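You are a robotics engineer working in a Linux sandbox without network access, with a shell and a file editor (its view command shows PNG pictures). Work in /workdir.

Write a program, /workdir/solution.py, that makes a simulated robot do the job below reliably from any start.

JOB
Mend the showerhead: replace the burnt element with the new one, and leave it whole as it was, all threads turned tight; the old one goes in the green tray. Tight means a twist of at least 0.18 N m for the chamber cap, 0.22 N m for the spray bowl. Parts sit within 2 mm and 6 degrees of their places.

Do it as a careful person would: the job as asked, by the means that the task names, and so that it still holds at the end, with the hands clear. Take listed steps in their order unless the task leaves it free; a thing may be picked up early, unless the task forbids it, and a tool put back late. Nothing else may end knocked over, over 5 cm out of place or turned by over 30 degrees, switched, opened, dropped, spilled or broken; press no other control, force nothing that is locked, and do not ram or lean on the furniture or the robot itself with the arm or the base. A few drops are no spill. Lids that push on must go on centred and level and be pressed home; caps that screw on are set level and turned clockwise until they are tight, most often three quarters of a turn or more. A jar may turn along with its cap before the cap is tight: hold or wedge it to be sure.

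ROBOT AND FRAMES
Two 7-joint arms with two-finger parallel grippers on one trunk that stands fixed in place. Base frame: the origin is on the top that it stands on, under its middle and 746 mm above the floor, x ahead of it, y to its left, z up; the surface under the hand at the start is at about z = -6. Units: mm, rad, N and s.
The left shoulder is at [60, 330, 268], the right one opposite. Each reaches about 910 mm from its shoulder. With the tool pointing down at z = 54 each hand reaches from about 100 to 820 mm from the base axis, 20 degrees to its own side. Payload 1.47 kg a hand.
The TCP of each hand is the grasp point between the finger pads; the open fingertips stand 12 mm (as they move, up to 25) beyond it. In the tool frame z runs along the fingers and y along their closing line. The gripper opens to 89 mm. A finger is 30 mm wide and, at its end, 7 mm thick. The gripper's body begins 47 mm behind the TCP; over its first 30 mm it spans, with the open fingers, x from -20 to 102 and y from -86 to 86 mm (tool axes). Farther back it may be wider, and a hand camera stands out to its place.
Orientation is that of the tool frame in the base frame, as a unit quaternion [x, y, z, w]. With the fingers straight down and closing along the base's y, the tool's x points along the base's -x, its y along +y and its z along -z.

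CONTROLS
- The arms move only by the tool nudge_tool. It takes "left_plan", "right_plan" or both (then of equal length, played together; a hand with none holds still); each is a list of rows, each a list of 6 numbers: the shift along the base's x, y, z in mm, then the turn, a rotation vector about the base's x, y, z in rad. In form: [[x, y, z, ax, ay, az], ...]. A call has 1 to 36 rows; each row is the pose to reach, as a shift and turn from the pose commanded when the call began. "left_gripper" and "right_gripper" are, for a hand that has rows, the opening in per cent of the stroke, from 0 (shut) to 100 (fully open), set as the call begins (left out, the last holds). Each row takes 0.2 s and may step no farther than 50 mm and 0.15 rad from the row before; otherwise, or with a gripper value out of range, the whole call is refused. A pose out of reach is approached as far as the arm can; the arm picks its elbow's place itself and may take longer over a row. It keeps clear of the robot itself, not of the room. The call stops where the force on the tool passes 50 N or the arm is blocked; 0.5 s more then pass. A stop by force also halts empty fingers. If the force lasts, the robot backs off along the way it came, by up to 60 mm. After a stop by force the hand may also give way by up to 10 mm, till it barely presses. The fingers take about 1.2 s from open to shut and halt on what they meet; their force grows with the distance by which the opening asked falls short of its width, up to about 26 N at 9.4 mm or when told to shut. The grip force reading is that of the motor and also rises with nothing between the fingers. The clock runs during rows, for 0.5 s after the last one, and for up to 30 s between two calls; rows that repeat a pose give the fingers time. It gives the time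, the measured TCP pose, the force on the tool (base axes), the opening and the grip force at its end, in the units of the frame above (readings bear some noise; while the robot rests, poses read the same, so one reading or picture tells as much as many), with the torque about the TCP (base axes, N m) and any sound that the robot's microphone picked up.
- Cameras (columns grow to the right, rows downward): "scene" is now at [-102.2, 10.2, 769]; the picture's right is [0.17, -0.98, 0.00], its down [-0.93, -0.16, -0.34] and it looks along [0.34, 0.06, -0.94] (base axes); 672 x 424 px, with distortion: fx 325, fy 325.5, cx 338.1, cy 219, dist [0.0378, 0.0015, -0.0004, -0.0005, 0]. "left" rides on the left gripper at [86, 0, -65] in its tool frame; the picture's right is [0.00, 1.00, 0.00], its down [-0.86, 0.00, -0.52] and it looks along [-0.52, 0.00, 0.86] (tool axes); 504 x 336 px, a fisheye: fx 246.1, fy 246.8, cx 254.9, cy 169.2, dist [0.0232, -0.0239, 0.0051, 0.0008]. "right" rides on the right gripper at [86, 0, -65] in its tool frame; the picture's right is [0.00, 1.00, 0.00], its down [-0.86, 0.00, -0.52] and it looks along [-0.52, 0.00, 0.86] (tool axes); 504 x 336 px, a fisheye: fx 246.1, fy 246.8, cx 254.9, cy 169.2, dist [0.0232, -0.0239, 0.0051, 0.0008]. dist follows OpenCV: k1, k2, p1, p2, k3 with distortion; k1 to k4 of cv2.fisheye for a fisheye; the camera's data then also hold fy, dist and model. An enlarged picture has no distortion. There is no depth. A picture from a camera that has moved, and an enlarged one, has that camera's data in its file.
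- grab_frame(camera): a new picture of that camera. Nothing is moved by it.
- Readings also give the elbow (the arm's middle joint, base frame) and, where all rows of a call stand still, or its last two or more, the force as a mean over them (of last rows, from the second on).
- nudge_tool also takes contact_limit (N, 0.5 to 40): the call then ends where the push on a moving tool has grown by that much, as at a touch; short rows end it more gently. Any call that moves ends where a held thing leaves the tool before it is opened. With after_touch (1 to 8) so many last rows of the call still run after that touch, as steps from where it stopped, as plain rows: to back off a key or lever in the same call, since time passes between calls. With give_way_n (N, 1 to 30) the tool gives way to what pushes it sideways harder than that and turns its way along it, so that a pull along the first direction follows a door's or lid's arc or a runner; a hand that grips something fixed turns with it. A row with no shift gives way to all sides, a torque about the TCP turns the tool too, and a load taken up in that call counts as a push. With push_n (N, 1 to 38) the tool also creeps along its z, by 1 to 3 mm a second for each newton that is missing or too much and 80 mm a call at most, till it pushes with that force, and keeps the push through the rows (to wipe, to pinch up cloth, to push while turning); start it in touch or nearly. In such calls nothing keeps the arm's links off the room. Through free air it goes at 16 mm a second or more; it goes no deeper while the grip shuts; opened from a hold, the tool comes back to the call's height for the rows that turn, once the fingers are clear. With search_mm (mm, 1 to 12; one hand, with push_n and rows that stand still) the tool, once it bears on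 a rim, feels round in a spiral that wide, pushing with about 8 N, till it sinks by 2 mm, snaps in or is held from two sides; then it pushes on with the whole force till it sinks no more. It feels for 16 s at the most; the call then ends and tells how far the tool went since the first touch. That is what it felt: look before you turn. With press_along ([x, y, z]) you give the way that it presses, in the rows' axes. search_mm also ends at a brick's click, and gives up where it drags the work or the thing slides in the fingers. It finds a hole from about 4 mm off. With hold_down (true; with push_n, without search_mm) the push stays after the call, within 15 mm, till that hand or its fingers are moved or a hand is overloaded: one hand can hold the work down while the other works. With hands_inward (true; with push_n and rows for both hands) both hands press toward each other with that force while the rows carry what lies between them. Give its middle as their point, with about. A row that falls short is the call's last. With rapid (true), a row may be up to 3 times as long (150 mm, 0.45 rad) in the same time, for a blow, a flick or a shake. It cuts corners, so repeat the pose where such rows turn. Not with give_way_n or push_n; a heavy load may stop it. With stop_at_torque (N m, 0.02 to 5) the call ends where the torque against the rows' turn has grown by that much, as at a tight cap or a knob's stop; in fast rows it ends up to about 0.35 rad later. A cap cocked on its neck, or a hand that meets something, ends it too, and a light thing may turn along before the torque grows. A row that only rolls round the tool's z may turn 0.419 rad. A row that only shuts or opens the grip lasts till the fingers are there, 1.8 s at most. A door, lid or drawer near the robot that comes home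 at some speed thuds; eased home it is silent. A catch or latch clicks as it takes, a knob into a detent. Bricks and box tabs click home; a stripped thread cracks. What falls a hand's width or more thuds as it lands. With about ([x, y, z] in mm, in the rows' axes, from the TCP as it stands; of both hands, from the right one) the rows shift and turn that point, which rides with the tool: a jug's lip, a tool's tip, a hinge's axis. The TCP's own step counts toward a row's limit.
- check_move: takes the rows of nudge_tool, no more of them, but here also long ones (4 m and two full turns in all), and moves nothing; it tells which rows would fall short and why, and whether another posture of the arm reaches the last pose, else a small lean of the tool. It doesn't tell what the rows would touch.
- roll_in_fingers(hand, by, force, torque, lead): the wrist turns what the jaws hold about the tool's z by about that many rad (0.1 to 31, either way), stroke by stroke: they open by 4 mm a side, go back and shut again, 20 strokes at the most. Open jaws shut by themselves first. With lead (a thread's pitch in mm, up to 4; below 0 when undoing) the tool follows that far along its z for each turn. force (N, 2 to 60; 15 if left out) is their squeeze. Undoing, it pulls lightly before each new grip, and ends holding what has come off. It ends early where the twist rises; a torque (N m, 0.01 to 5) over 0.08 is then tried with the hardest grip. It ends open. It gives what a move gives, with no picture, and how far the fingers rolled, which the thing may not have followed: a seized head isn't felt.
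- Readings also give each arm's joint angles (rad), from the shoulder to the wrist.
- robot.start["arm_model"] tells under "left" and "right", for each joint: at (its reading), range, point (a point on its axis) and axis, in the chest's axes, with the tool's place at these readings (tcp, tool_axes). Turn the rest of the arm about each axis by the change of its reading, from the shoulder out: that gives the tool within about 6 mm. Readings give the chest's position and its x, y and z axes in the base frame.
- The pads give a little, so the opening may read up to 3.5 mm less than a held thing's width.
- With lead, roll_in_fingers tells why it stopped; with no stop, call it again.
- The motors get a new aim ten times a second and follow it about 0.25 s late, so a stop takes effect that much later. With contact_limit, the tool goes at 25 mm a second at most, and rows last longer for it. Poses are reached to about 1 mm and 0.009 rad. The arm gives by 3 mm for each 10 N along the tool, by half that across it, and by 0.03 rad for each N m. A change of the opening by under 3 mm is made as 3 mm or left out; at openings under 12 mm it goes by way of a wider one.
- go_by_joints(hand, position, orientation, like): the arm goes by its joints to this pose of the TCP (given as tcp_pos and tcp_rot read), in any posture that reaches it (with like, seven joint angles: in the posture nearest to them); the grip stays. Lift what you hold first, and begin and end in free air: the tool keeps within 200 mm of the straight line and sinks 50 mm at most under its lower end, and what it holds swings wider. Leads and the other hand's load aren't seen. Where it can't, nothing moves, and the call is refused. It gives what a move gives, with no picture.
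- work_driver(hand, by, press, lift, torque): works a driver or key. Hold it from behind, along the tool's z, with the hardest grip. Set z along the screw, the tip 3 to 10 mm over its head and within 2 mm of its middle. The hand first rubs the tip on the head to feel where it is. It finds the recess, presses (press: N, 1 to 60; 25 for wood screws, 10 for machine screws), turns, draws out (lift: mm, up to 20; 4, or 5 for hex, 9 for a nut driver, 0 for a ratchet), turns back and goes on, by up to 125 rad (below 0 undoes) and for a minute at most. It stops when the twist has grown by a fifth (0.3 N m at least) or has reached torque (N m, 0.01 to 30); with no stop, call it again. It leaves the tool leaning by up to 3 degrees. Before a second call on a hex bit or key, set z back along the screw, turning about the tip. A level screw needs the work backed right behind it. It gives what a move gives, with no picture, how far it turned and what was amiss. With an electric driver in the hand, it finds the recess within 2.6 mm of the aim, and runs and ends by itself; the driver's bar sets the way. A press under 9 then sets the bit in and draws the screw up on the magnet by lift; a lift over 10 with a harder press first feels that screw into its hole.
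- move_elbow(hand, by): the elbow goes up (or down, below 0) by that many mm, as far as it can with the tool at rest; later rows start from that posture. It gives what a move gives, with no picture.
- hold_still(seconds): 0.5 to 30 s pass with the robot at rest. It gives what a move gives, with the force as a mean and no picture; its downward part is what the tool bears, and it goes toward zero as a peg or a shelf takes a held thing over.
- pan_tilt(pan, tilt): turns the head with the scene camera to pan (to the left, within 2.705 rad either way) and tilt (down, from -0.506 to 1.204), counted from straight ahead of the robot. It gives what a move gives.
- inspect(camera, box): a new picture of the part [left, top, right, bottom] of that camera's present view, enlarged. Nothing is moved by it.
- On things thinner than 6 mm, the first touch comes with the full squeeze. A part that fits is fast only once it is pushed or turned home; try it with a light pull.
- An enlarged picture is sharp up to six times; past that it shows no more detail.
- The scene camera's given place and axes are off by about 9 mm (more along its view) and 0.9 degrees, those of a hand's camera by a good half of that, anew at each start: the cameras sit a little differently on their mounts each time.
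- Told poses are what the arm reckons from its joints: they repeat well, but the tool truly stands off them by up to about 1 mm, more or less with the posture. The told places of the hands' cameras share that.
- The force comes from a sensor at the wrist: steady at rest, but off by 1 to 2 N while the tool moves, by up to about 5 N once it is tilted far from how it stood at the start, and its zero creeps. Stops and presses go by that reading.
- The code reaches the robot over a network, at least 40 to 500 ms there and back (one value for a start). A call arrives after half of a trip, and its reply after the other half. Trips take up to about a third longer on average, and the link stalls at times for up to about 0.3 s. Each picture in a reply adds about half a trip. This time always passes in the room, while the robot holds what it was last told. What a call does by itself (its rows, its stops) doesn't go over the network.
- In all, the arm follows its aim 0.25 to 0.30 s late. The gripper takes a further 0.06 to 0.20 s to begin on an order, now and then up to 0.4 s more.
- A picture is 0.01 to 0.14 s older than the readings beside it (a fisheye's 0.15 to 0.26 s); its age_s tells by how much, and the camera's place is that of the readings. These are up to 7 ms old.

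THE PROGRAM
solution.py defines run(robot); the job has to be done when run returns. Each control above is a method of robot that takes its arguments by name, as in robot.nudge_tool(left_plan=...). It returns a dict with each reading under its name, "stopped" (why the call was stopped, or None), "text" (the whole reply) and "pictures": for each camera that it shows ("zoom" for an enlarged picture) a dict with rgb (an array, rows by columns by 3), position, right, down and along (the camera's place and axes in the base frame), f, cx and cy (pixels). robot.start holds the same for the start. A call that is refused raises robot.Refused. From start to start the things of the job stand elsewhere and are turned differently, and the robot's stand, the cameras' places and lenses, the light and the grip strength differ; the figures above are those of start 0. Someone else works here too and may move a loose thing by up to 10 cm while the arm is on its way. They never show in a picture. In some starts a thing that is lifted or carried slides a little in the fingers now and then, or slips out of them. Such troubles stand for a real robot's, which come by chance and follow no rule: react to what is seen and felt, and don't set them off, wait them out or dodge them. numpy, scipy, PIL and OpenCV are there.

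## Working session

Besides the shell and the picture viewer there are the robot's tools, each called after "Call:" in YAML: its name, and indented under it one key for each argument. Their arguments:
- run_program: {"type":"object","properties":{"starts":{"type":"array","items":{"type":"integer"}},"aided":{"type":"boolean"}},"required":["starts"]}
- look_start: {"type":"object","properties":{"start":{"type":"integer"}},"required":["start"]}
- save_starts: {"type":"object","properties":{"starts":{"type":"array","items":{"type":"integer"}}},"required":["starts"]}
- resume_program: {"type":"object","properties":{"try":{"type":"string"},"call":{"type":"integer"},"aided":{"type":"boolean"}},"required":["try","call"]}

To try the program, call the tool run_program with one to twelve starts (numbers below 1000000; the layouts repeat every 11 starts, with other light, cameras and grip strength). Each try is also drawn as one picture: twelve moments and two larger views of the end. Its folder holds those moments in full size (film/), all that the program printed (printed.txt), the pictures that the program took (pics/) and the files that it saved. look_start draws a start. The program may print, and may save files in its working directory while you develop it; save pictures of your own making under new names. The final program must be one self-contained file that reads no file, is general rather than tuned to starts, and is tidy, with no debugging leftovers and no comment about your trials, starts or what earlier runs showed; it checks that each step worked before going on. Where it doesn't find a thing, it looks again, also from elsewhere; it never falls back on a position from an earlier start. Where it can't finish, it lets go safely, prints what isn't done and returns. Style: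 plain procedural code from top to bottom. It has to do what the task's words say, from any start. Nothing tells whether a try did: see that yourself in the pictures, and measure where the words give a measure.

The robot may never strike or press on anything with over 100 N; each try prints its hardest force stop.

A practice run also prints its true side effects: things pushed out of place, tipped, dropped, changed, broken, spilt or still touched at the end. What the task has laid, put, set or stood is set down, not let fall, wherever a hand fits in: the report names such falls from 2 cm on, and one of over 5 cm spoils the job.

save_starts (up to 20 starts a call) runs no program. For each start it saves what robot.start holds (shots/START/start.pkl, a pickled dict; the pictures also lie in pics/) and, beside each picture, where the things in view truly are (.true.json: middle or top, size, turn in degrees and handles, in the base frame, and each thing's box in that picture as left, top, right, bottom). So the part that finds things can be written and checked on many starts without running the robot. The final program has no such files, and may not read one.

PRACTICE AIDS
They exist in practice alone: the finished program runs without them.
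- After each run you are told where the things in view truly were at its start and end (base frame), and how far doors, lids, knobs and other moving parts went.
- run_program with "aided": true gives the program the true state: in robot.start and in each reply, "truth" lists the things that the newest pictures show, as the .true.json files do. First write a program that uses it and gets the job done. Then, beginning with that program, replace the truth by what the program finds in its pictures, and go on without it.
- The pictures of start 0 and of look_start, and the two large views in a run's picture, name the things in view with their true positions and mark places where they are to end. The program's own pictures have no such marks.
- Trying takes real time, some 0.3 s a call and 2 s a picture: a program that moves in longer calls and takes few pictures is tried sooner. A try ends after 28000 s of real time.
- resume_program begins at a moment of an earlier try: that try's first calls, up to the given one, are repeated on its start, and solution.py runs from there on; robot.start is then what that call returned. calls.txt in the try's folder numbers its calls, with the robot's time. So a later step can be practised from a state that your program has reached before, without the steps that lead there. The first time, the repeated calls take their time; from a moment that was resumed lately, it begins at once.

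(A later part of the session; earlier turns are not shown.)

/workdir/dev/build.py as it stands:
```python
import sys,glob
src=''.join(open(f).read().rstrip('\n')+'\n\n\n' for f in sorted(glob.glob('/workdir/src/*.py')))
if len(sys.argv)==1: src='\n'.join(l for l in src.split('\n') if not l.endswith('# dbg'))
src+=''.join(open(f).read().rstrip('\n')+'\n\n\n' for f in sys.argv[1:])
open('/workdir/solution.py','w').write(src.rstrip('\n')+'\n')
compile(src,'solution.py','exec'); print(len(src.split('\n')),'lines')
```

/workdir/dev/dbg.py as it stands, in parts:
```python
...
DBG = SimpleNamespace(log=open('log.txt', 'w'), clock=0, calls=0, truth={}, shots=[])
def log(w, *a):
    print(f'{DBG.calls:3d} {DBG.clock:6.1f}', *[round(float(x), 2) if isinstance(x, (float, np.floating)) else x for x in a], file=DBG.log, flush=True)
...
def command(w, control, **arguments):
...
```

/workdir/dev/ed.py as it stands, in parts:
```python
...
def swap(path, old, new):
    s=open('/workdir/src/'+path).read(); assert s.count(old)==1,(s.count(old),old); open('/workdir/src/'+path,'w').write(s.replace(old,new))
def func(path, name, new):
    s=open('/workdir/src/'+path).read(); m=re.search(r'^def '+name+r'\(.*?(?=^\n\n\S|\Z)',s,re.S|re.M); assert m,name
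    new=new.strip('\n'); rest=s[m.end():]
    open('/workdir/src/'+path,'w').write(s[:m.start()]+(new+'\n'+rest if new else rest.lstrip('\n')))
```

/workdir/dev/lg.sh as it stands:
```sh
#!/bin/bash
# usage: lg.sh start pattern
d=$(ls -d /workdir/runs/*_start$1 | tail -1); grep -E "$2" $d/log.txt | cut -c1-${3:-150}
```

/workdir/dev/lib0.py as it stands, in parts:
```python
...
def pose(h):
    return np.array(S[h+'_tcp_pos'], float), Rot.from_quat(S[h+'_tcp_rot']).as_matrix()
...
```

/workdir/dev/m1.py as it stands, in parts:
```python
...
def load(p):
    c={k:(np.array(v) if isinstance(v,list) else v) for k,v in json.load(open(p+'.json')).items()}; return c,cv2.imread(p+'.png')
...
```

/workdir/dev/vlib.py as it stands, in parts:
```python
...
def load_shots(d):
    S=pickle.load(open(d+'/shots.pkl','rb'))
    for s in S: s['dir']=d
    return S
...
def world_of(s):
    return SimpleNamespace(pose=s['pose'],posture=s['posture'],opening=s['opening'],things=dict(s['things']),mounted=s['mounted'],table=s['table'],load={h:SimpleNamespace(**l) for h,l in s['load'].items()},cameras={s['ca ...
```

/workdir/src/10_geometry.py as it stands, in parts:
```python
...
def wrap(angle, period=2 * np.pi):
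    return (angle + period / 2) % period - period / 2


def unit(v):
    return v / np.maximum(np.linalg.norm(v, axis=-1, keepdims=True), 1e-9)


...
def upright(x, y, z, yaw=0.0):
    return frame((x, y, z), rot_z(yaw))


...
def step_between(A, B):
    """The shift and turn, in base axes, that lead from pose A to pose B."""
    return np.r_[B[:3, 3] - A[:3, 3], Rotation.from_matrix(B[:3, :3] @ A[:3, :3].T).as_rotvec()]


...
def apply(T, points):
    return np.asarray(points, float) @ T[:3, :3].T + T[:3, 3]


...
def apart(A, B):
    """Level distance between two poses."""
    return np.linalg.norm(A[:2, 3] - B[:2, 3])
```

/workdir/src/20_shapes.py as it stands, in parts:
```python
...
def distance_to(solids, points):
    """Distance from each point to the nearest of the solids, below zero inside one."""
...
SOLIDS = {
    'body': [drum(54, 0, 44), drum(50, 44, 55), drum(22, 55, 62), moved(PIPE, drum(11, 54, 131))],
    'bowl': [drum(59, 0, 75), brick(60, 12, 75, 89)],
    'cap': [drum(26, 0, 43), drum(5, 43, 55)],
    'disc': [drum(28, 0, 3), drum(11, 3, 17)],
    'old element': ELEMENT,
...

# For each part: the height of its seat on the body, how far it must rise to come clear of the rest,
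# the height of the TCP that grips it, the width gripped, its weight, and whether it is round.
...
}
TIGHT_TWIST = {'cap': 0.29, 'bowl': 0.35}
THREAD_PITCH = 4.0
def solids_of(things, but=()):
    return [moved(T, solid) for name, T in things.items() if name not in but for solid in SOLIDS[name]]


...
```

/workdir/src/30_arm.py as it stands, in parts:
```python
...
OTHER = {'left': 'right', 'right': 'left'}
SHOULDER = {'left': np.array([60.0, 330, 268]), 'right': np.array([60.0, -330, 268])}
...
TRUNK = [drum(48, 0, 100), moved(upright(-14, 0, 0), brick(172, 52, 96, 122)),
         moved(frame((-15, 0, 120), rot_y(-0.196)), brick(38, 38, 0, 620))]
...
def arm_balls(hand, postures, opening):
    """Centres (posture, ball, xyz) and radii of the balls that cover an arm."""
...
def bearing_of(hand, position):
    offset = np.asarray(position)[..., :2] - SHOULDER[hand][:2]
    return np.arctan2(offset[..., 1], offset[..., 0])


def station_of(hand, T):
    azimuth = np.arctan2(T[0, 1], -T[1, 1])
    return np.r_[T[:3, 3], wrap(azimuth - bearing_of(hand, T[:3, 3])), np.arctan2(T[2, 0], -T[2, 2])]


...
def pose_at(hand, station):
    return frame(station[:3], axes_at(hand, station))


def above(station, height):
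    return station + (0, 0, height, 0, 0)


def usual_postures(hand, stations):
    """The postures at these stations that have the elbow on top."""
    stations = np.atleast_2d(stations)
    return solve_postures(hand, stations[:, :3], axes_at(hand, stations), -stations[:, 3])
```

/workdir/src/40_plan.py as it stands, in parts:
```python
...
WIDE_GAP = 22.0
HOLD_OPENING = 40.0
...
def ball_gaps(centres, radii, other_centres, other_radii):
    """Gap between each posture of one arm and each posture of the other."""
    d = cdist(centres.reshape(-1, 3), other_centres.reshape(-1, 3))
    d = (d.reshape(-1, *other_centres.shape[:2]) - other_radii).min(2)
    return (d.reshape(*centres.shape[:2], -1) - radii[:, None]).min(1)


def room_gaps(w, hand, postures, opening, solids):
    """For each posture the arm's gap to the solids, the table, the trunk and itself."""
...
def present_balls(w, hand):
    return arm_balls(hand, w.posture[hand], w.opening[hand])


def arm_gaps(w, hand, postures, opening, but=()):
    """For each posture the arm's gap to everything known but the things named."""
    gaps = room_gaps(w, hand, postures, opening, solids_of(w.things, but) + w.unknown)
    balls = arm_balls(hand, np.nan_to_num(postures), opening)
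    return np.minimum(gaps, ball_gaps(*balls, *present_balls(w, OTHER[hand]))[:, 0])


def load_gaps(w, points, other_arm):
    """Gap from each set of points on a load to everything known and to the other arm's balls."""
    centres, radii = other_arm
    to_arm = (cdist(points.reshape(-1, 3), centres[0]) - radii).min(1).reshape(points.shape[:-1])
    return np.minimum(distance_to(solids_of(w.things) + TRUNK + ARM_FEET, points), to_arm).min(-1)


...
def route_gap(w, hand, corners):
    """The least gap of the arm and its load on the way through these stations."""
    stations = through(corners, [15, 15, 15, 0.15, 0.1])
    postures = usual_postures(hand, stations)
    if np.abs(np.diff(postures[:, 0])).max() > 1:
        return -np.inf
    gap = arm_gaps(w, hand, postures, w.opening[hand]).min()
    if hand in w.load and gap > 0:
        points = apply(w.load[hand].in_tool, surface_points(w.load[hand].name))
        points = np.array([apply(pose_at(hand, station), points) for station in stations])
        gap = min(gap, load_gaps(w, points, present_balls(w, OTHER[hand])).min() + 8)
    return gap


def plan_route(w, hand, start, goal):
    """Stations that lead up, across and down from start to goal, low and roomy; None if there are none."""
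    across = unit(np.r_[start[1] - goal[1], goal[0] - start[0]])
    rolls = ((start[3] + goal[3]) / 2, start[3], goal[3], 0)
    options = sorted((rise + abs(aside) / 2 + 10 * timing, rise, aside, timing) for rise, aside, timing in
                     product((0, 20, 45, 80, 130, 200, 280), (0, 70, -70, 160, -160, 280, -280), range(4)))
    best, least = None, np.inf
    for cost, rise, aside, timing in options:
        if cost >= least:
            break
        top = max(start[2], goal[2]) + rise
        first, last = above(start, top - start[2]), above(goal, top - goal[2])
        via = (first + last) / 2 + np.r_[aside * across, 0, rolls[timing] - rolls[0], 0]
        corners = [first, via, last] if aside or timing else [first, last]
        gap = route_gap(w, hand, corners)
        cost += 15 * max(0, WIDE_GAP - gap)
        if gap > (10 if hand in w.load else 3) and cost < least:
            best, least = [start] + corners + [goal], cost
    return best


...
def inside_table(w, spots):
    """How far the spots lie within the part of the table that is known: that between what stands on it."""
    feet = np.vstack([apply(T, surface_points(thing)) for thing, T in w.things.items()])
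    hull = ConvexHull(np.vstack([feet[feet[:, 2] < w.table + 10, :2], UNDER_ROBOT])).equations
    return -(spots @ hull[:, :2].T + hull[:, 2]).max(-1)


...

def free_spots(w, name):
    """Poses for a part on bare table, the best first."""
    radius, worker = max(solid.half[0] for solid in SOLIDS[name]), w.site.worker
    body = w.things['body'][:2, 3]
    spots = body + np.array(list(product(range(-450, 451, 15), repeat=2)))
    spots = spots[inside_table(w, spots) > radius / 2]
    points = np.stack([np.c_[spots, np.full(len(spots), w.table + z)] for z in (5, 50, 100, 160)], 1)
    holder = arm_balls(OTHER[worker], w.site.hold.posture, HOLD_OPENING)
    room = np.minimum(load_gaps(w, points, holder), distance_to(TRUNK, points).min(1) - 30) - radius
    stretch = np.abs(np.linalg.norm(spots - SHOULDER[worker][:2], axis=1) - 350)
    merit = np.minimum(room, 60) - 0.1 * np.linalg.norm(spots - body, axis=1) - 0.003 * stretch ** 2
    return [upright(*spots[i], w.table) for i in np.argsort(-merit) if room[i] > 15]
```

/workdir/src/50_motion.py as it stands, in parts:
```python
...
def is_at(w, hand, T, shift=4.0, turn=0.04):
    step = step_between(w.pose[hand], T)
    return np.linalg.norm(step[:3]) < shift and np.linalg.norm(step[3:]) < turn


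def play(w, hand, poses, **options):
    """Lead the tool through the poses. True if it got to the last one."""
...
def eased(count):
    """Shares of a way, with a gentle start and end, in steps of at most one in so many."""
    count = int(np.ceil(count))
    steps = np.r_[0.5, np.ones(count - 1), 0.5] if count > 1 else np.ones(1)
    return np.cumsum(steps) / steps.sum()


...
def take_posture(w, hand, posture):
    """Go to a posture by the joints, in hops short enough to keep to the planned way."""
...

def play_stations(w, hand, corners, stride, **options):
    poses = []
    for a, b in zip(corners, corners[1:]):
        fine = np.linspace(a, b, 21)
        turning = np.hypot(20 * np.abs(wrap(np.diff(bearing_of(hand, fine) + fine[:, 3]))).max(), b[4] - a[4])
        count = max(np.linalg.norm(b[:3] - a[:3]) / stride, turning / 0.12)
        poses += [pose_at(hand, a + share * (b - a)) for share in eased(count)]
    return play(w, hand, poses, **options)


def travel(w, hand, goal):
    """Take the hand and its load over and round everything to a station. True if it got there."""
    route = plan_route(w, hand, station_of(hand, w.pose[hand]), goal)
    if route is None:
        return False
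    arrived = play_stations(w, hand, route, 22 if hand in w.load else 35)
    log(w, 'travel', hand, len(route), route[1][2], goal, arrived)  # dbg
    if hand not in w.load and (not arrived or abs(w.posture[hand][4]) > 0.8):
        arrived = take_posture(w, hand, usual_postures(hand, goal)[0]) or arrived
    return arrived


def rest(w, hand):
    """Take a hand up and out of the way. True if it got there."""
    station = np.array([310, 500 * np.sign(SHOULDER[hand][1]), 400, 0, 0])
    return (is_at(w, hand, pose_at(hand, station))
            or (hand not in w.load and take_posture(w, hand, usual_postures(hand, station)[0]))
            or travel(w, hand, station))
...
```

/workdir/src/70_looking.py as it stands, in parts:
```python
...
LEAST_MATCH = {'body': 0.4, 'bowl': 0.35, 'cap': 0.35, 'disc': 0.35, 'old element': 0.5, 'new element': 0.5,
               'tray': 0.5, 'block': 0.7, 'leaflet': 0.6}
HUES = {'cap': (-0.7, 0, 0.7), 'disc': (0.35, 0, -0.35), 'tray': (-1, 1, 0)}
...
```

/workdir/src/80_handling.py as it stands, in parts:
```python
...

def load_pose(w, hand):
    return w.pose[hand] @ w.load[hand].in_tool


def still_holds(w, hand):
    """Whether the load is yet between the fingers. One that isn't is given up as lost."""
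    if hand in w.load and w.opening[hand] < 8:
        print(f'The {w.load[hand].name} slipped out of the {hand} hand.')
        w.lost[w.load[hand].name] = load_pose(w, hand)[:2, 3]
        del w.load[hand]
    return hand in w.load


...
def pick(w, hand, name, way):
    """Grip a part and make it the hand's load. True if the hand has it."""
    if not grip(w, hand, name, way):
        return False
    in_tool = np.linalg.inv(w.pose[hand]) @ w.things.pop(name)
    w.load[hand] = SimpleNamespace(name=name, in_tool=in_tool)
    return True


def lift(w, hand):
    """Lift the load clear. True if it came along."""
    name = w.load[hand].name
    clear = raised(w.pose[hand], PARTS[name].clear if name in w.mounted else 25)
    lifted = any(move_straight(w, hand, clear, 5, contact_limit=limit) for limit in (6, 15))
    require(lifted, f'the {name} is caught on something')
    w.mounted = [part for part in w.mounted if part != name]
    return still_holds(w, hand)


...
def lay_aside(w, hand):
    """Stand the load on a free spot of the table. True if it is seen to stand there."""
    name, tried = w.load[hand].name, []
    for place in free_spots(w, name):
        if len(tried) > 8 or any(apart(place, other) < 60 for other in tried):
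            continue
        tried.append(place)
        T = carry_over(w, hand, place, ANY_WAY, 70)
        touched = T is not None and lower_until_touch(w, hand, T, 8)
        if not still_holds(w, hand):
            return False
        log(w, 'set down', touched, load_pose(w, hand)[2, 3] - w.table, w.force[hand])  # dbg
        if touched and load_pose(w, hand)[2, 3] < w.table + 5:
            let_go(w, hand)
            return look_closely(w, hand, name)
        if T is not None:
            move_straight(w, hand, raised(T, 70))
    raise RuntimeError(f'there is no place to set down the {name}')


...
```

View /workdir/runs/027_start29/film.png

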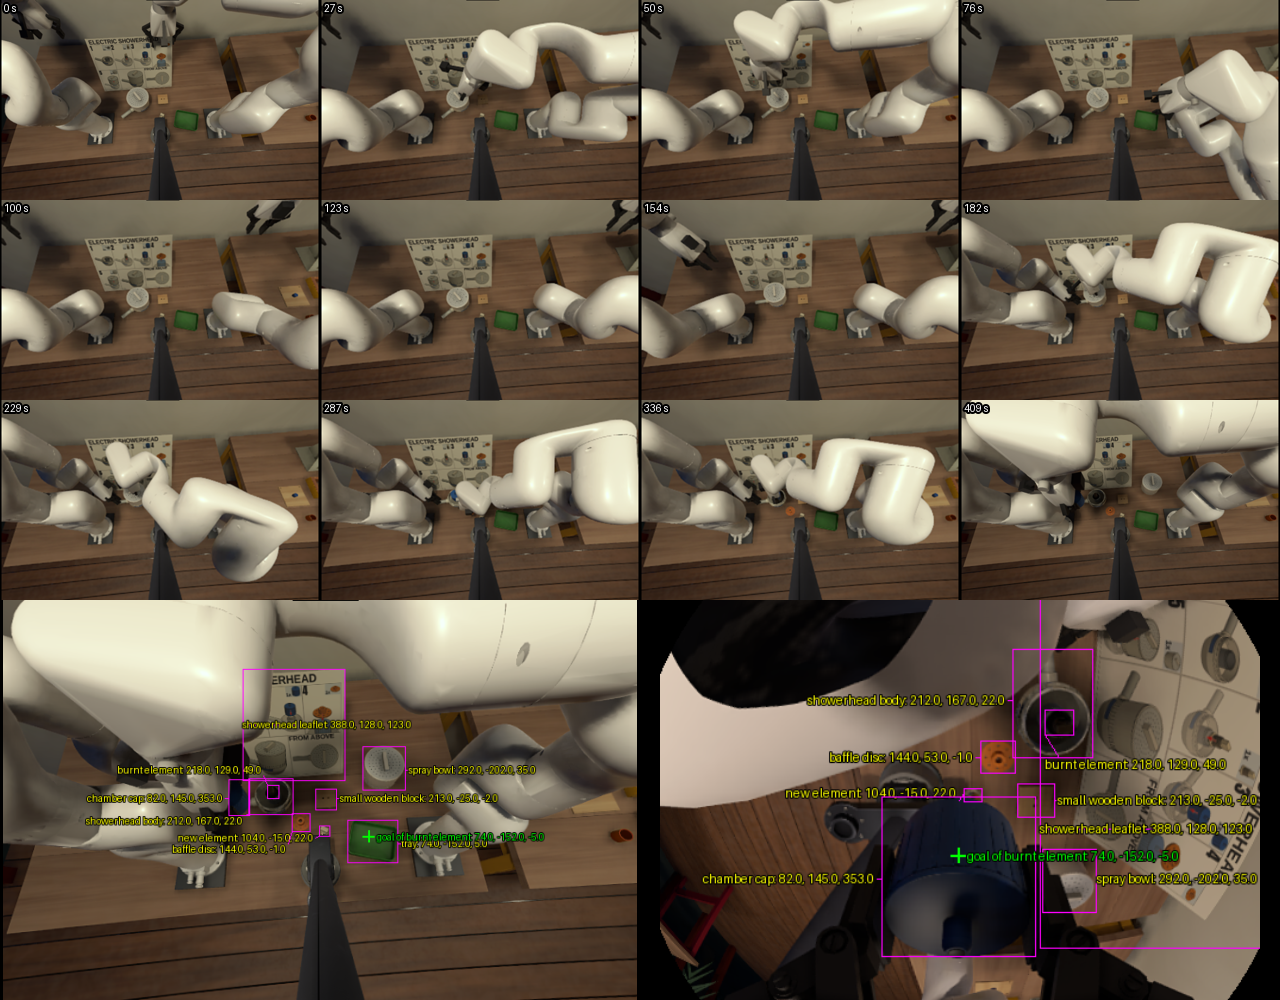

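```bash
cd /workdir && cat > /tmp/e.py <<'EOF'
exec(open('/workdir/dev/ed.py').read())
swap('70_looking.py', "'leaflet': 0.6}", "'leaflet': 0.5}")
s=open('/workdir/src/20_shapes.py').read()
a=s.index('# For each part:'); b=s.index('TIGHT_TWIST =')
s=s[:a]+'''# For each part: the height of its seat on the body, how far it must rise to come well clear of the rest,
# the height of the TCP that grips it, how far it can slide in that grip, the width gripped, its weight,
# and whether it is round.
PARTS = {
    'bowl': SimpleNamespace(seat=45, clear=88, grip=102, slide=12, width=12, weight=1.3, round=False),
    'disc': SimpleNamespace(seat=95, clear=32, grip=29.5, slide=12, width=22, weight=0.1, round=True),
    'cap': SimpleNamespace(seat=52, clear=72, grip=40, slide=28, width=52, weight=0.3, round=True),
    'old element': SimpleNamespace(seat=27, clear=55, grip=72.5, slide=14, width=12, weight=0.4, round=False),
    'new element': SimpleNamespace(seat=27, clear=55, grip=72.5, slide=14, width=12, weight=0.4, round=False),
}
'''+s[b:]
open('/workdir/src/20_shapes.py','w').write(s)
swap('40_plan.py', """        points = np.array([apply(pose_at(hand, station), points) for station in stations])
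""", """        points = np.array([apply(pose_at(hand, station), points) for station in stations])
        points = np.hstack([points, points - (0, 0, PARTS[w.load[hand].name].slide)])
""")
func('40_plan.py', 'plan_route', '''
def climb_gap(w, hand, station, top):
    """The least gap on the way straight up from a station, as far as that way narrows."""
    gap = route_gap(w, hand, [station, above(station, top - station[2])])
    return gap if gap < route_gap(w, hand, [station, station]) - 1 else np.inf


def plan_route(w, hand, start, goal):
    """Stations that lead up, across and down from start to goal, low and roomy; None if there are none."""
    across = unit(np.r_[start[1] - goal[1], goal[0] - start[0]])
    rolls = ((start[3] + goal[3]) / 2, start[3], goal[3], 0)
    climbs = {top: min(climb_gap(w, hand, end, top) for end in (start, goal))
              for top in max(start[2], goal[2]) + np.array([0, 20, 45, 80, 130, 200, 280])}
    options = sorted((top + abs(aside) / 2 + 10 * timing, top, aside, timing) for top, aside, timing in
                     product(climbs, (0, 70, -70, 160, -160, 280, -280), range(4)))
    best, least = None, np.inf
    for cost, top, aside, timing in options:
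        if cost >= least:
            break
        first, last = above(start, top - start[2]), above(goal, top - goal[2])
        via = (first + last) / 2 + np.r_[aside * across, 0, rolls[timing] - rolls[0], 0]
        corners = [first, via, last] if aside or timing else [first, last]
        gap = min(route_gap(w, hand, corners), climbs[top])
        cost += 15 * max(0, WIDE_GAP - gap)
        if gap > (10 if hand in w.load else 3) and cost < least:
            best, least = [start] + corners + [goal], cost
    return best
''')
func('40_plan.py', 'free_spots', '''
def free_spots(w, name):
    """Poses for a part on bare table, well apart and the best first."""
    radius, worker = max(solid.half[0] for solid in SOLIDS[name]), w.site.worker
    body = w.things['body'][:2, 3]
    spots = body + np.array(list(product(range(-450, 451, 15), repeat=2)))
    spots = spots[inside_table(w, spots) > radius / 2]
    points = np.stack([np.c_[spots, np.full(len(spots), w.table + z)] for z in (5, 50, 100, 160)], 1)
    holder = arm_balls(OTHER[worker], w.site.hold.posture, HOLD_OPENING)
    room = np.minimum(load_gaps(w, points, holder), distance_to(TRUNK, points).min(1) - 30) - radius
    spots, room = spots[room > 15], room[room > 15]
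    postures = usual_postures(worker, [(*spot, w.table + 100, roll, 0) for spot, roll in product(spots, (-1.5, 0, 1.5))])
    arm_room = np.clip(arm_gaps(w, worker, postures, 70), 0, 40).reshape(-1, 3).mean(1)
    stretch = np.abs(np.linalg.norm(spots - SHOULDER[worker][:2], axis=1) - 350)
    merit = np.minimum(room, 50) + arm_room - 0.1 * np.linalg.norm(spots - body, axis=1) - 0.003 * stretch ** 2
    chosen = []
    for spot in spots[np.argsort(-merit)]:
        if all(np.linalg.norm(spot - other) > 60 for other in chosen):
            chosen.append(spot)
    return [upright(*spot, w.table) for spot in chosen[:10]]
''')
func('50_motion.py', 'play_stations', '''
def poses_along(hand, corners, stride):
    poses = []
    for a, b in zip(corners, corners[1:]):
        fine = np.linspace(a, b, 21)
        turning = np.hypot(20 * np.abs(wrap(np.diff(bearing_of(hand, fine) + fine[:, 3]))).max(), b[4] - a[4])
        count = max(np.linalg.norm(b[:3] - a[:3]) / stride, turning / 0.12)
        poses += [pose_at(hand, a + share * (b - a)) for share in eased(count)]
    return poses


def load_pose(w, hand):
    return w.pose[hand] @ w.load[hand].in_tool


def still_holds(w, hand):
    """Whether the load is yet between the fingers. One that isn't is given up as lost."""
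    if hand in w.load and w.opening[hand] < w.load[hand].width - 4:
        print(f'The {w.load[hand].name} slipped out of the {hand} hand.')
        log_slip(w, hand)  # dbg
        w.lost[w.load[hand].name] = load_pose(w, hand)[:2, 3]
        del w.load[hand]
    return hand in w.load
''')
func('50_motion.py', 'travel', '''
def travel(w, hand, goal):
    """Take the hand over and round everything to a station. True if it got there; if not, a load is taken back."""
    route = plan_route(w, hand, station_of(hand, w.pose[hand]), goal)
    if route is None:
        log(w, 'NO ROUTE', hand, station_of(hand, w.pose[hand]), goal)  # dbg
        return False
    poses = poses_along(hand, route, 22 if hand in w.load else 35)
    arrived = play(w, hand, poses)
    log(w, 'travel', hand, len(route), route[1][2], goal, arrived)  # dbg
    if hand not in w.load and (not arrived or abs(w.posture[hand][4]) > 0.8):
        take_posture(w, hand, usual_postures(hand, goal)[0])
    elif not arrived and still_holds(w, hand):
        steps = np.array([step_between(w.pose[hand], T) for T in poses]) * np.repeat([1, 100], 3)
        play(w, hand, poses[np.linalg.norm(steps, axis=1).argmin()::-1])
    return is_at(w, hand, poses[-1], 8)
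''')
func('80_handling.py', 'load_pose', '')
func('80_handling.py', 'still_holds', '')
swap('80_handling.py', "SimpleNamespace(name=name, in_tool=in_tool)", "SimpleNamespace(name=name, in_tool=in_tool, width=w.opening[hand])")
swap('80_handling.py', """    name, tried = w.load[hand].name, []
    for place in free_spots(w, name):
        if len(tried) > 8 or any(apart(place, other) < 60 for other in tried):
            continue
        tried.append(place)
""", """    name = w.load[hand].name
    for place in free_spots(w, name):
""")
EOF
python3 /tmp/e.py
cat >> dev/dbg.py <<'EOF'
def log_slip(w, hand):
    l = w.load[hand]; T = load_pose(w, hand)
    command(w, 'hold_still', seconds=1); command(w, 'grab_frame', camera=hand); t = DBG.now.get(l.name, {})
    print('SLIP at', T[:3, 3].round(), 'now', t.get('centre'), 'tilt', t.get('tilt'), DBG.clock)
EOF
python3 dev/build.py dev/dbg.py
```

```text
1886 lines
```

Call:
run_program:
  starts: [20,21,27,28,29]
  aided: true

```text
start 20: the program ran to its end; ended at 735 s after 398 calls; force stops 0; side effects: none; picture: runs/028_start20/film.png
truly, at the start (base frame, mm): showerhead body middle [122.0, -173.0, 23.0], turned -91.0 degrees; new element middle [229.0, -469.0, 23.0], turned 48.0 degrees; spray bowl middle [121.0, -211.0, 81.0], turned -91.0 degrees; showerhead leaflet middle [433.0, -107.0, 124.0], turned -78.0 degrees
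truly, at the end (base frame, mm): showerhead body middle [183.0, -137.0, 23.0], turned -92.0 degrees; new element middle [229.0, -469.0, 23.0], turned 48.0 degrees; baffle disc middle [289.0, -252.0, 0.0], turned 89.0 degrees; chamber cap middle [287.0, -143.0, 19.0], turned -113.0 degrees; spray bowl middle [331.0, -417.0, 36.0], turned -90.0 degrees; burnt element middle [88.0, -528.0, 10.0], turned -87.0 degrees; green tray top [89.0, -531.0, -4.0], turned -89.0 degrees; small wooden block middle [209.0, -362.0, -1.0], turned -94.0 degrees
Stopped: the new element could not be brought to its place.
Not done: plug in the new element, screw the chamber cap tight, put back the baffle disc, screw the spray bowl tight.
END new [  47 -294   31]t0 bowl[ 149 -242   44]t0 old t 95 cpu 69

start 21: the program ran to its end; ended at 802 s after 431 calls; force stops 0; side effects: none; picture: runs/028_start21/film.png
truly, at the start (base frame, mm): showerhead body middle [147.0, -132.0, 30.0], turned 90.0 degrees; new element middle [140.0, 18.0, 30.0], turned 32.0 degrees; spray bowl middle [147.0, -93.0, 89.0], turned 90.0 degrees; green tray top [193.0, 136.0, 3.0], turned 55.0 degrees; tray middle [193.0, 136.0, 13.0], turned 55.0 degrees
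truly, at the end (base frame, mm): showerhead body middle [149.0, -132.0, 30.0], turned 91.0 degrees; new element middle [149.0, -93.0, 57.0], turned -89.0 degrees; spray bowl middle [148.0, -94.0, 89.0], turned 84.0 degrees; burnt element middle [190.0, 135.0, 18.0], turned -57.0 degrees; green tray top [193.0, 136.0, 3.0], turned 55.0 degrees
SLID bowl [0.24 0.03 6.3 ] 0 267.9
The showerhead is mended.
END new [ 1  1 58]t0 bowl[ 0  0 90]t0 old t 95 cpu 57

start 27: the program ran to its end; ended at 746 s after 390 calls; force stops 0; side effects: none; picture: runs/028_start27/film.png
truly, at the start (base frame, mm): showerhead body middle [172.0, 202.0, 27.0], turned -88.0 degrees; new element middle [44.0, 118.0, 27.0], turned -129.0 degrees; spray bowl middle [173.0, 164.0, 85.0], turned -88.0 degrees; green tray top [86.0, -144.0, 0.0], turned -62.0 degrees; showerhead leaflet middle [424.0, 138.0, 128.0], turned -78.0 degrees; small wooden block middle [205.0, -11.0, 3.0], turned -96.0 degrees
truly, at the end (base frame, mm): showerhead body middle [172.0, 203.0, 27.0], turned -88.0 degrees; new element middle [173.0, 166.0, 54.0], turned -88.0 degrees; spray bowl middle [173.0, 165.0, 85.0], turned -92.0 degrees; burnt element middle [93.0, -142.0, 14.0], turned -38.0 degrees; green tray top [92.0, -148.0, 0.0], turned -64.0 degrees
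SLID bowl [0.53 0.28 4.84] 0 648.0
The showerhead is mended.
END new [ 0  1 58]t0 bowl[ 0  0 89]t0 old t 95 cpu 26

start 28: the program ran to its end; ended at 933 s after 490 calls; force stops 0; side effects: none; picture: runs/028_start28/film.png
truly, at the start (base frame, mm): showerhead body middle [176.0, 152.0, 22.0], turned -60.0 degrees; new element middle [178.0, 2.0, 22.0], turned 89.0 degrees; spray bowl middle [195.0, 118.0, 81.0], turned -60.0 degrees; green tray top [50.0, -175.0, -5.0], turned -119.0 degrees; showerhead leaflet middle [443.0, -52.0, 124.0], turned -92.0 degrees; small wooden block middle [236.0, -142.0, -2.0], turned -93.0 degrees
truly, at the end (base frame, mm): showerhead body middle [177.0, 153.0, 22.0], turned -62.0 degrees; spray bowl middle [195.0, 119.0, 81.0], turned 147.0 degrees; burnt element middle [53.0, -176.0, 10.0], turned -49.0 degrees; green tray top [50.0, -175.0, -5.0], turned -119.0 degrees
The showerhead is mended.
END new [-1  0 58]t0 bowl[ 0  0 90]t0 old t 95 cpu 75

start 29: the program ran to its end; ended at 526 s after 300 calls; force stops 0; side effects: none; picture: runs/028_start29/film.png
truly, at the start (base frame, mm): showerhead body middle [165.0, 142.0, 22.0], turned -52.0 degrees; new element middle [104.0, -15.0, 22.0], turned 155.0 degrees; spray bowl middle [189.0, 111.0, 80.0], turned -52.0 degrees; green tray top [74.0, -152.0, -5.0], turned -104.0 degrees; showerhead leaflet middle [388.0, 128.0, 123.0], turned -88.0 degrees; small wooden block middle [213.0, -25.0, -2.0], turned -88.0 degrees; tray middle [74.0, -152.0, 5.0], turned -104.0 degrees
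truly, at the end (base frame, mm): showerhead body middle [211.0, 166.0, 22.0], turned -82.0 degrees; new element middle [159.0, 17.0, 5.0], turned 126.0 degrees; baffle disc middle [119.0, 91.0, -1.0], turned 85.0 degrees; chamber cap middle [81.0, 129.0, 18.0], turned -22.0 degrees; spray bowl middle [308.0, -187.0, 35.0], turned -90.0 degrees; burnt element middle [76.0, -154.0, 9.0], turned -91.0 degrees; green tray top [74.0, -152.0, -5.0], turned -104.0 degrees
Stopped: the new element could not be brought to its place.
Not done: plug in the new element, screw the chamber cap tight, put back the baffle disc, screw the spray bowl tight.
END new [ -57 -111   14]t95 bowl[  92 -315   44]t0 old t 95 cpu 53
```

```bash
cd /workdir && dev/lg.sh 20 '.' 190 | grep -v settle | awk '/in tray/{f=1} f' | cut -c1-4,11- | head -16; echo; dev/lg.sh 29 '.' 190 | grep -v settle | awk '/in tray/{f=1} f' | cut -c1-4,11- | head -24; echo; dev/lg.sh 28 'ROUTE|False|>.*reach|SEAT|touch [a-z]|tight|site|GRIP|calib' 170 | grep -v pull| cut -c1-4,11-; echo;  dev/lg.sh 27 ' tray |SEEN tray' 190 | grep -v 'fit\|spot'
```

```text
376  in tray 0.15 [np.int64(1124), np.int64(1148), np.int64(1172)]
377  NO ROUTE right [ 118.5  -529.8   104.7    -1.85    0.9 ] [ 229.49 -469.62  122.7     0.05    0.  ]
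378  NO ROUTE right [ 118.4  -529.8   104.6    -1.85    0.9 ] [ 229.49 -469.62  122.7    -1.52    0.  ]
379  NO ROUTE right [ 118.4  -529.8   104.6    -1.85    0.9 ] [ 229.49 -469.62  122.7     1.62    0.  ]
380  NO ROUTE right [ 118.4  -529.8   104.6    -1.85    0.9 ] [ 232.35 -471.74  126.01    0.05   -0.3 ]
381  NO ROUTE right [ 118.4  -529.8   104.6    -1.85    0.9 ] [ 227.38 -472.48  126.01   -1.5    -0.3 ]
382  NO ROUTE right [ 118.4  -529.8   104.6    -1.85    0.9 ] [ 225.32 -475.27  126.85    1.66    0.55]
383  NO ROUTE right [ 118.4  -529.8   104.6    -1.85    0.9 ] [ 231.61 -466.76  126.01   -1.53    0.3 ]
384  NO ROUTE right [ 118.4  -529.8   104.6    -1.85    0.9 ] [ 227.38 -472.48  126.01    1.64    0.3 ]
385  NO ROUTE right [ 118.4  -529.8   104.6    -1.85    0.9 ] [ 225.32 -475.27  126.85   -1.49   -0.55]
386  NO ROUTE right [ 118.4  -529.8   104.6    -1.85    0.9 ] [ 231.61 -466.76  126.01    1.61   -0.3 ]
387  NO ROUTE right [ 118.4  -529.8   104.5    -1.85    0.9 ] [ 235.15 -473.8   126.85    0.05   -0.55]
388  NO ROUTE right [ 118.4  -529.7   104.5    -1.85    0.9 ] [ 233.67 -463.97  126.85   -1.55    0.55]
397  body [183.0, -137.0, 23.0] -92.0 0 [-8.0, 54.0]
397  new element [229.0, -469.0, 23.0] 48.0 0 [-8.0, 54.0]
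397  bowl [331.0, -417.0, 36.0] -90.0 0 [-8.0, 81.0]

267  in tray 0.24 [np.int64(1040), np.int64(1092), np.int64(1124)]
269  travel right 4 250.9 [107.16 -16.63 124.43   1.28   0.3 ] True
270  best fit new element [0.74 0.72 0.4  0.32]
270  SEEN new element [ 0.35 -0.16 -0.63] err [ 0.29 -0.29 -3.02] -0.4 tilt 0
278  NO ROUTE right [107.1  -17.9   88.6    1.28   0.3 ] [217.12 131.84 146.    -2.68   0.3 ]
278  NO ROUTE right [107.1  -17.9   88.6    1.28   0.3 ] [217.47 125.09 146.     0.47   0.3 ]
279  travel right 4 134.0 [202.    35.1  134.     0.37   0.3 ] True
280  best fit new element [0.71 0.71 0.71]
280  HELD new element [ 0.32 -0.03  0.17] 0.1 true [ 1.45 -0.14 -2.06] 0
284       > nudge_tool stopped in row 10 (right hand): touch
284  set down True 0.02 [-0.4 -0.2  0.7]
287  best fit new element [0.14 0.13 0.11 0.09]
299  body [211.0, 166.0, 22.0] -82.0 0 [-9.0, 53.0]
299  new element [159.0, 17.0, 5.0] 126.0 95 [-19.0, 29.0]
299  bowl [308.0, -187.0, 35.0] -90.0 0 [-9.0, 80.0]
299  leaflet [388.0, 128.0, 123.0] -88.0 0 [-9.0, 256.0]
299  block [213.0, -25.0, -2.0] -88.0 0 [-9.0, 5.0]
299  tray [74.0, -152.0, -5.0] -104.0 0 [-9.0, 19.0]
299  disc [119.0, 91.0, -1.0] 85.0 0 [-9.0, 8.0]
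299  cap [81.0, 129.0, 18.0] -22.0 0 [-9.0, 46.0]
299  old element [76.0, -154.0, 9.0] -91.0 95 [-9.0, 28.0]

 30  calibrated right 5 [ -0.92  -3.04   6.62   0.14  -0.05   0.65 195.07 117.87  34.15  29.13] 2.14
 30  NO ROUTE right [216.8  119.3  249.7    1.88  -0.  ] [171.63  62.26 294.2   -0.12   0.35]
 30  NO ROUTE right [216.8  119.3  249.7    1.88  -0.  ] [171.63  -0.24 294.2   -0.07   0.35]
 30  NO ROUTE right [216.8  119.3  249.7    1.88  -0.  ] [217.52  61.85 294.2    0.76   0.35]
 30  NO ROUTE right [216.8  119.3  249.7    1.88  -0.  ] [250.43  93.83 294.2    1.58   0.35]
 30  NO ROUTE right [216.8  119.3  249.7    1.88  -0.  ] [250.43 156.33 294.2    1.53   0.35]
 30  NO ROUTE right [216.8  119.3  249.7    1.88  -0.  ] [192.91 116.68 294.2    1.84   0.35]
 30  NO ROUTE right [216.8  119.3  249.7    1.88  -0.  ] [139.3   94.82 294.2   -1.     0.35]
 30  NO ROUTE right [216.8  119.3  249.7    1.88  -0.  ] [202.75  80.6  294.2   -1.67   0.35]
 30  NO ROUTE right [216.8  119.3  249.7    1.88  -0.  ] [152.25  75.35 294.2   -0.57   0.35]
 49  calibrated left 5 [  3.33  -5.86   9.46   0.28   0.27   0.36 195.13 117.94  34.49  29.21] 1.89
 63  NO ROUTE left [309.9  500.2  400.4   -0.01  -0.  ] [  14.51 -122.99  171.05   -0.32    0.35]
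100  site right [ 0.    0.    0.    0.    0.   -0.52] 30.15
116  site right [0. 0. 0. 0. 0. 0.] 30.2
251  NO ROUTE right [193.9  120.1  143.7    1.84   0.  ] [  14.01 -187.02   91.25   -1.6     1.2 ]
253  NO ROUTE right [193.9  120.1  143.7    1.84   0.  ] [  52.89 -190.11  271.35   -0.06    0.35]
253  NO ROUTE right [193.9  120.1  143.7    1.84   0.  ] [  15.86 -125.79  271.35    0.17    0.35]
253  NO ROUTE right [193.9  120.1  143.7    1.84   0.  ] [  90.01 -125.38  271.35   -0.26    0.35]
257  NO ROUTE right [ 108.9  -154.1   175.3     1.43    0.35] [  10.46 -171.4    91.25   -1.99    1.2 ]
262  NO ROUTE right [  48.9  -176.4   271.     -0.09    0.35] [  87.58 -180.02   91.25    1.64    1.2 ]
267  NO ROUTE right [  48.6  -176.    269.7    -0.09    0.35] [  14.41 -156.48   91.25   -2.33    1.2 ]
272  NO ROUTE right [  48.6  -176.    269.8    -0.09    0.35] [  21.76 -183.41  106.14   -1.54    0.9 ]
278       > nudge_tool right hand out of reach, approached as far as the arm can: row 5 (row 5: the arm would meet the robot's body; short by 2.0 mm and 0.14 rad)
278  travel right 4 270.7 [  20.36 -173.18  106.14   -1.93    0.9 ] False
285       > nudge_tool right hand out of reach, approached as far as the arm can: row 5 (row 5: the arm would meet the robot's body; short by 2.0 mm and 0.122 rad)
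285  travel right 4 270.4 [  23.45 -162.69  106.14   -2.29    0.9 ] False
291  NO ROUTE right [  48.3  -176.2   271.2    -0.09    0.36] [  77.   -178.66  106.14    1.57    0.9 ]
330  touch new element 11.4 [0.6 0.5 0.6]
336  SEAT new element [-1.75  1.05 -3.24] 3.54
336  NO ROUTE right [192.1  119.9  145.9    1.84   0.01] [136.9   96.94 203.05  -1.     0.35]
340  SEAT new element [1.38 2.3  0.65] 1.64
357  touch cap 6.79 [0.4 0.5 0.6]
383  tight 9.24 0.3 [0.4 0.4 0.8]
387  SEAT cap [-0.33  0.29  0.06] 0.44
405  touch disc 1.29 [0.5 0.1 1.9]
410  SEAT disc [0.55 0.48 0.14] 0.38
421  NO ROUTE right [267.9  -31.5  116.8   -0.96  -0.  ] [193.81 118.67 224.3    1.74  -0.  ]
427  touch bowl 9.87 [0.  0.3 1. ]
456  tight 9.94 0.38 [-1.7 -0.4  1.6]
459  SEAT bowl [-1.47 -0.29 -0.53] 0.33

 47   81.1 SEEN tray [0. 0. 0.] err [ 0.29 -0.54 -1.33] -0.2 tilt 0
216  413.0 SEEN tray [ 2.32  1.94 -0.01] err [ 2.6   1.4  -0.98] -0.1 tilt 0
218  420.0 tray [ 111.49 -113.8    36.94    2.68    1.2 ] 26.41 [-1.36  4.72 25.8 ] True -0.14
224  436.7 SEEN tray [ 3.75 -5.48  0.08] err [ 0.35 -0.07 -0.89] -0.6 tilt 0
225  436.7 in tray 0.22 [np.int64(1016), np.int64(1044), np.int64(1076)]
390  745.9 tray [92.0, -148.0, 0.0] -64.0 0 [-4.0, 24.0]
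```

```bash
cd /workdir && cat > dev/p1.py <<'EOF'
exec(open('/workdir/dev/vlib.py').read())
def W(d,call):
    S=load_shots(d); s=[s for s in S if s['call']<=call][-1]; w=world_of(s); w.unknown=[]; w.barred=[]; w.opening=dict(w.opening); return w
def why(w,hand,st):
    q=usual_postures(hand,np.array(st,float)); c,r=arm_balls(hand,np.nan_to_num(q),w.opening[hand])
    out={n:round(float((distance_to(solids_of({n:T}),c)-r).min())) for n,T in w.things.items()}
    out['trunk']=round(float((distance_to(TRUNK,c)-r).min())); out['self']=float(room_gaps(w,hand,q,w.opening[hand],[])[0].round()); out['other']=round(float(ball_gaps(c,r,*present_balls(w,OTHER[hand])).min()))
    print(np.array(st),q[0],{k:v for k,v in out.items() if v<30},round(route_gap(w,hand,[np.array(st,float)]*2),1))
if __name__=='__main__':
    w=W('runs/028_start20',377); w.opening['right']=32
    for z in (105,125,150,185,235): why(w,'right',[118.5,-529.8,z,-1.85,.9])
    for z in (123,150,185,235): why(w,'right',[229.5,-469.6,z,0.05,0])
    w=W('runs/028_start28',31)
    for z in (250,295,350): why(w,'right',[216.8,119.3,z,1.88,0])
    why(w,'right',[171.63,62.26,294.2,-0.12,0.35])
    w=W('runs/028_start29',280)
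    for z in (88,110,146,200,250): why(w,'right',[107.1,-17.9,z,1.28,.3])
    for z in (146,200,250): why(w,'right',[217.47,125.09,z,0.47,.3])
EOF
python3 dev/p1.py
```

```text
[ 118.5  -529.8   105.     -1.85    0.9 ] [ 1.03  1.13 -1.57  2.7   0.42  1.28  1.85] {} 67.8
[ 118.5  -529.8   125.     -1.85    0.9 ] [-2.08 -1.12  1.49  2.7   0.35  1.32  1.85] {} 83.6
[ 118.5  -529.8   150.     -1.85    0.9 ] [-2.04 -1.1   1.4   2.68  0.27  1.36  1.85] {} 78.8
[ 118.5  -529.8   185.     -1.85    0.9 ] [-1.99 -1.07  1.27  2.65  0.16  1.43  1.85] {} 64.7
[ 118.5  -529.8   235.     -1.85    0.9 ] [-1.93 -1.02  1.11  2.59  0.01  1.53  1.85] {} 57.6
[ 229.5  -469.6   123.      0.05    0.  ] [-0.69 -0.83 -0.    3.02  0.    0.95 -0.05] {} 49.9
[ 229.5  -469.6   150.      0.05    0.  ] [-0.69 -0.89 -0.    2.96  0.    1.07 -0.05] {} 72.6
[ 229.5  -469.6   185.      0.05    0.  ] [-0.69 -0.93 -0.    2.88  0.    1.2  -0.05] {} 104.2
[ 229.5  -469.6   235.      0.05    0.  ] [-0.69 -0.95 -0.    2.74  0.    1.35 -0.05] {} 101.6
[216.8  119.3  250.     1.88   0.  ] [ 1.24  0.01  0.    1.97  0.    1.17 -1.88] {} 59.3
[216.8  119.3  295.     1.88   0.  ] [ 1.24 -0.01 -0.    1.86  0.    1.29 -1.88] {} 61.3
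[216.8  119.3  350.     1.88   0.  ] [ 1.24 -0.01 -0.    1.7   0.    1.45 -1.88] {} 70.0
[171.63  62.26 294.2   -0.12   0.35] [ 1.2  -0.51  0.1   2.44  0.01  0.86  0.12] {} 109.0
[107.1  -17.9   88.     1.28   0.3 ] [ 2.22 -0.5  -1.06  2.82 -0.25  0.58 -1.28] {'trunk': 17, 'self': 17.0} 16.7
[107.1  -17.9  110.     1.28   0.3 ] [ 2.12 -0.55 -0.93  2.8  -0.22  0.66 -1.28] {'trunk': 14, 'self': 14.0} 13.5
[107.1  -17.9  146.     1.28   0.3 ] [ 2.   -0.61 -0.78  2.76 -0.16  0.8  -1.28] {'trunk': 18, 'self': 18.0} 18.0
[107.1  -17.9  200.     1.28   0.3 ] [ 1.89 -0.67 -0.61  2.66 -0.09  0.98 -1.28] {} 24.2
[107.1  -17.9  250.     1.28   0.3 ] [ 1.83 -0.69 -0.51  2.55 -0.03  1.13 -1.28] {} 52.5
[217.47 125.09 146.     0.47   0.3 ] [-0.35  0.19  1.55  2.39 -0.08  0.49 -0.47] {} 14.0
[217.47 125.09 200.     0.47   0.3 ] [ 2.3  -0.2  -1.09  2.32 -0.05  0.65 -0.47] {} 68.0
[217.47 125.09 250.     0.47   0.3 ] [ 2.03 -0.23 -0.81  2.23 -0.03  0.8  -0.47] {} 83.5
```

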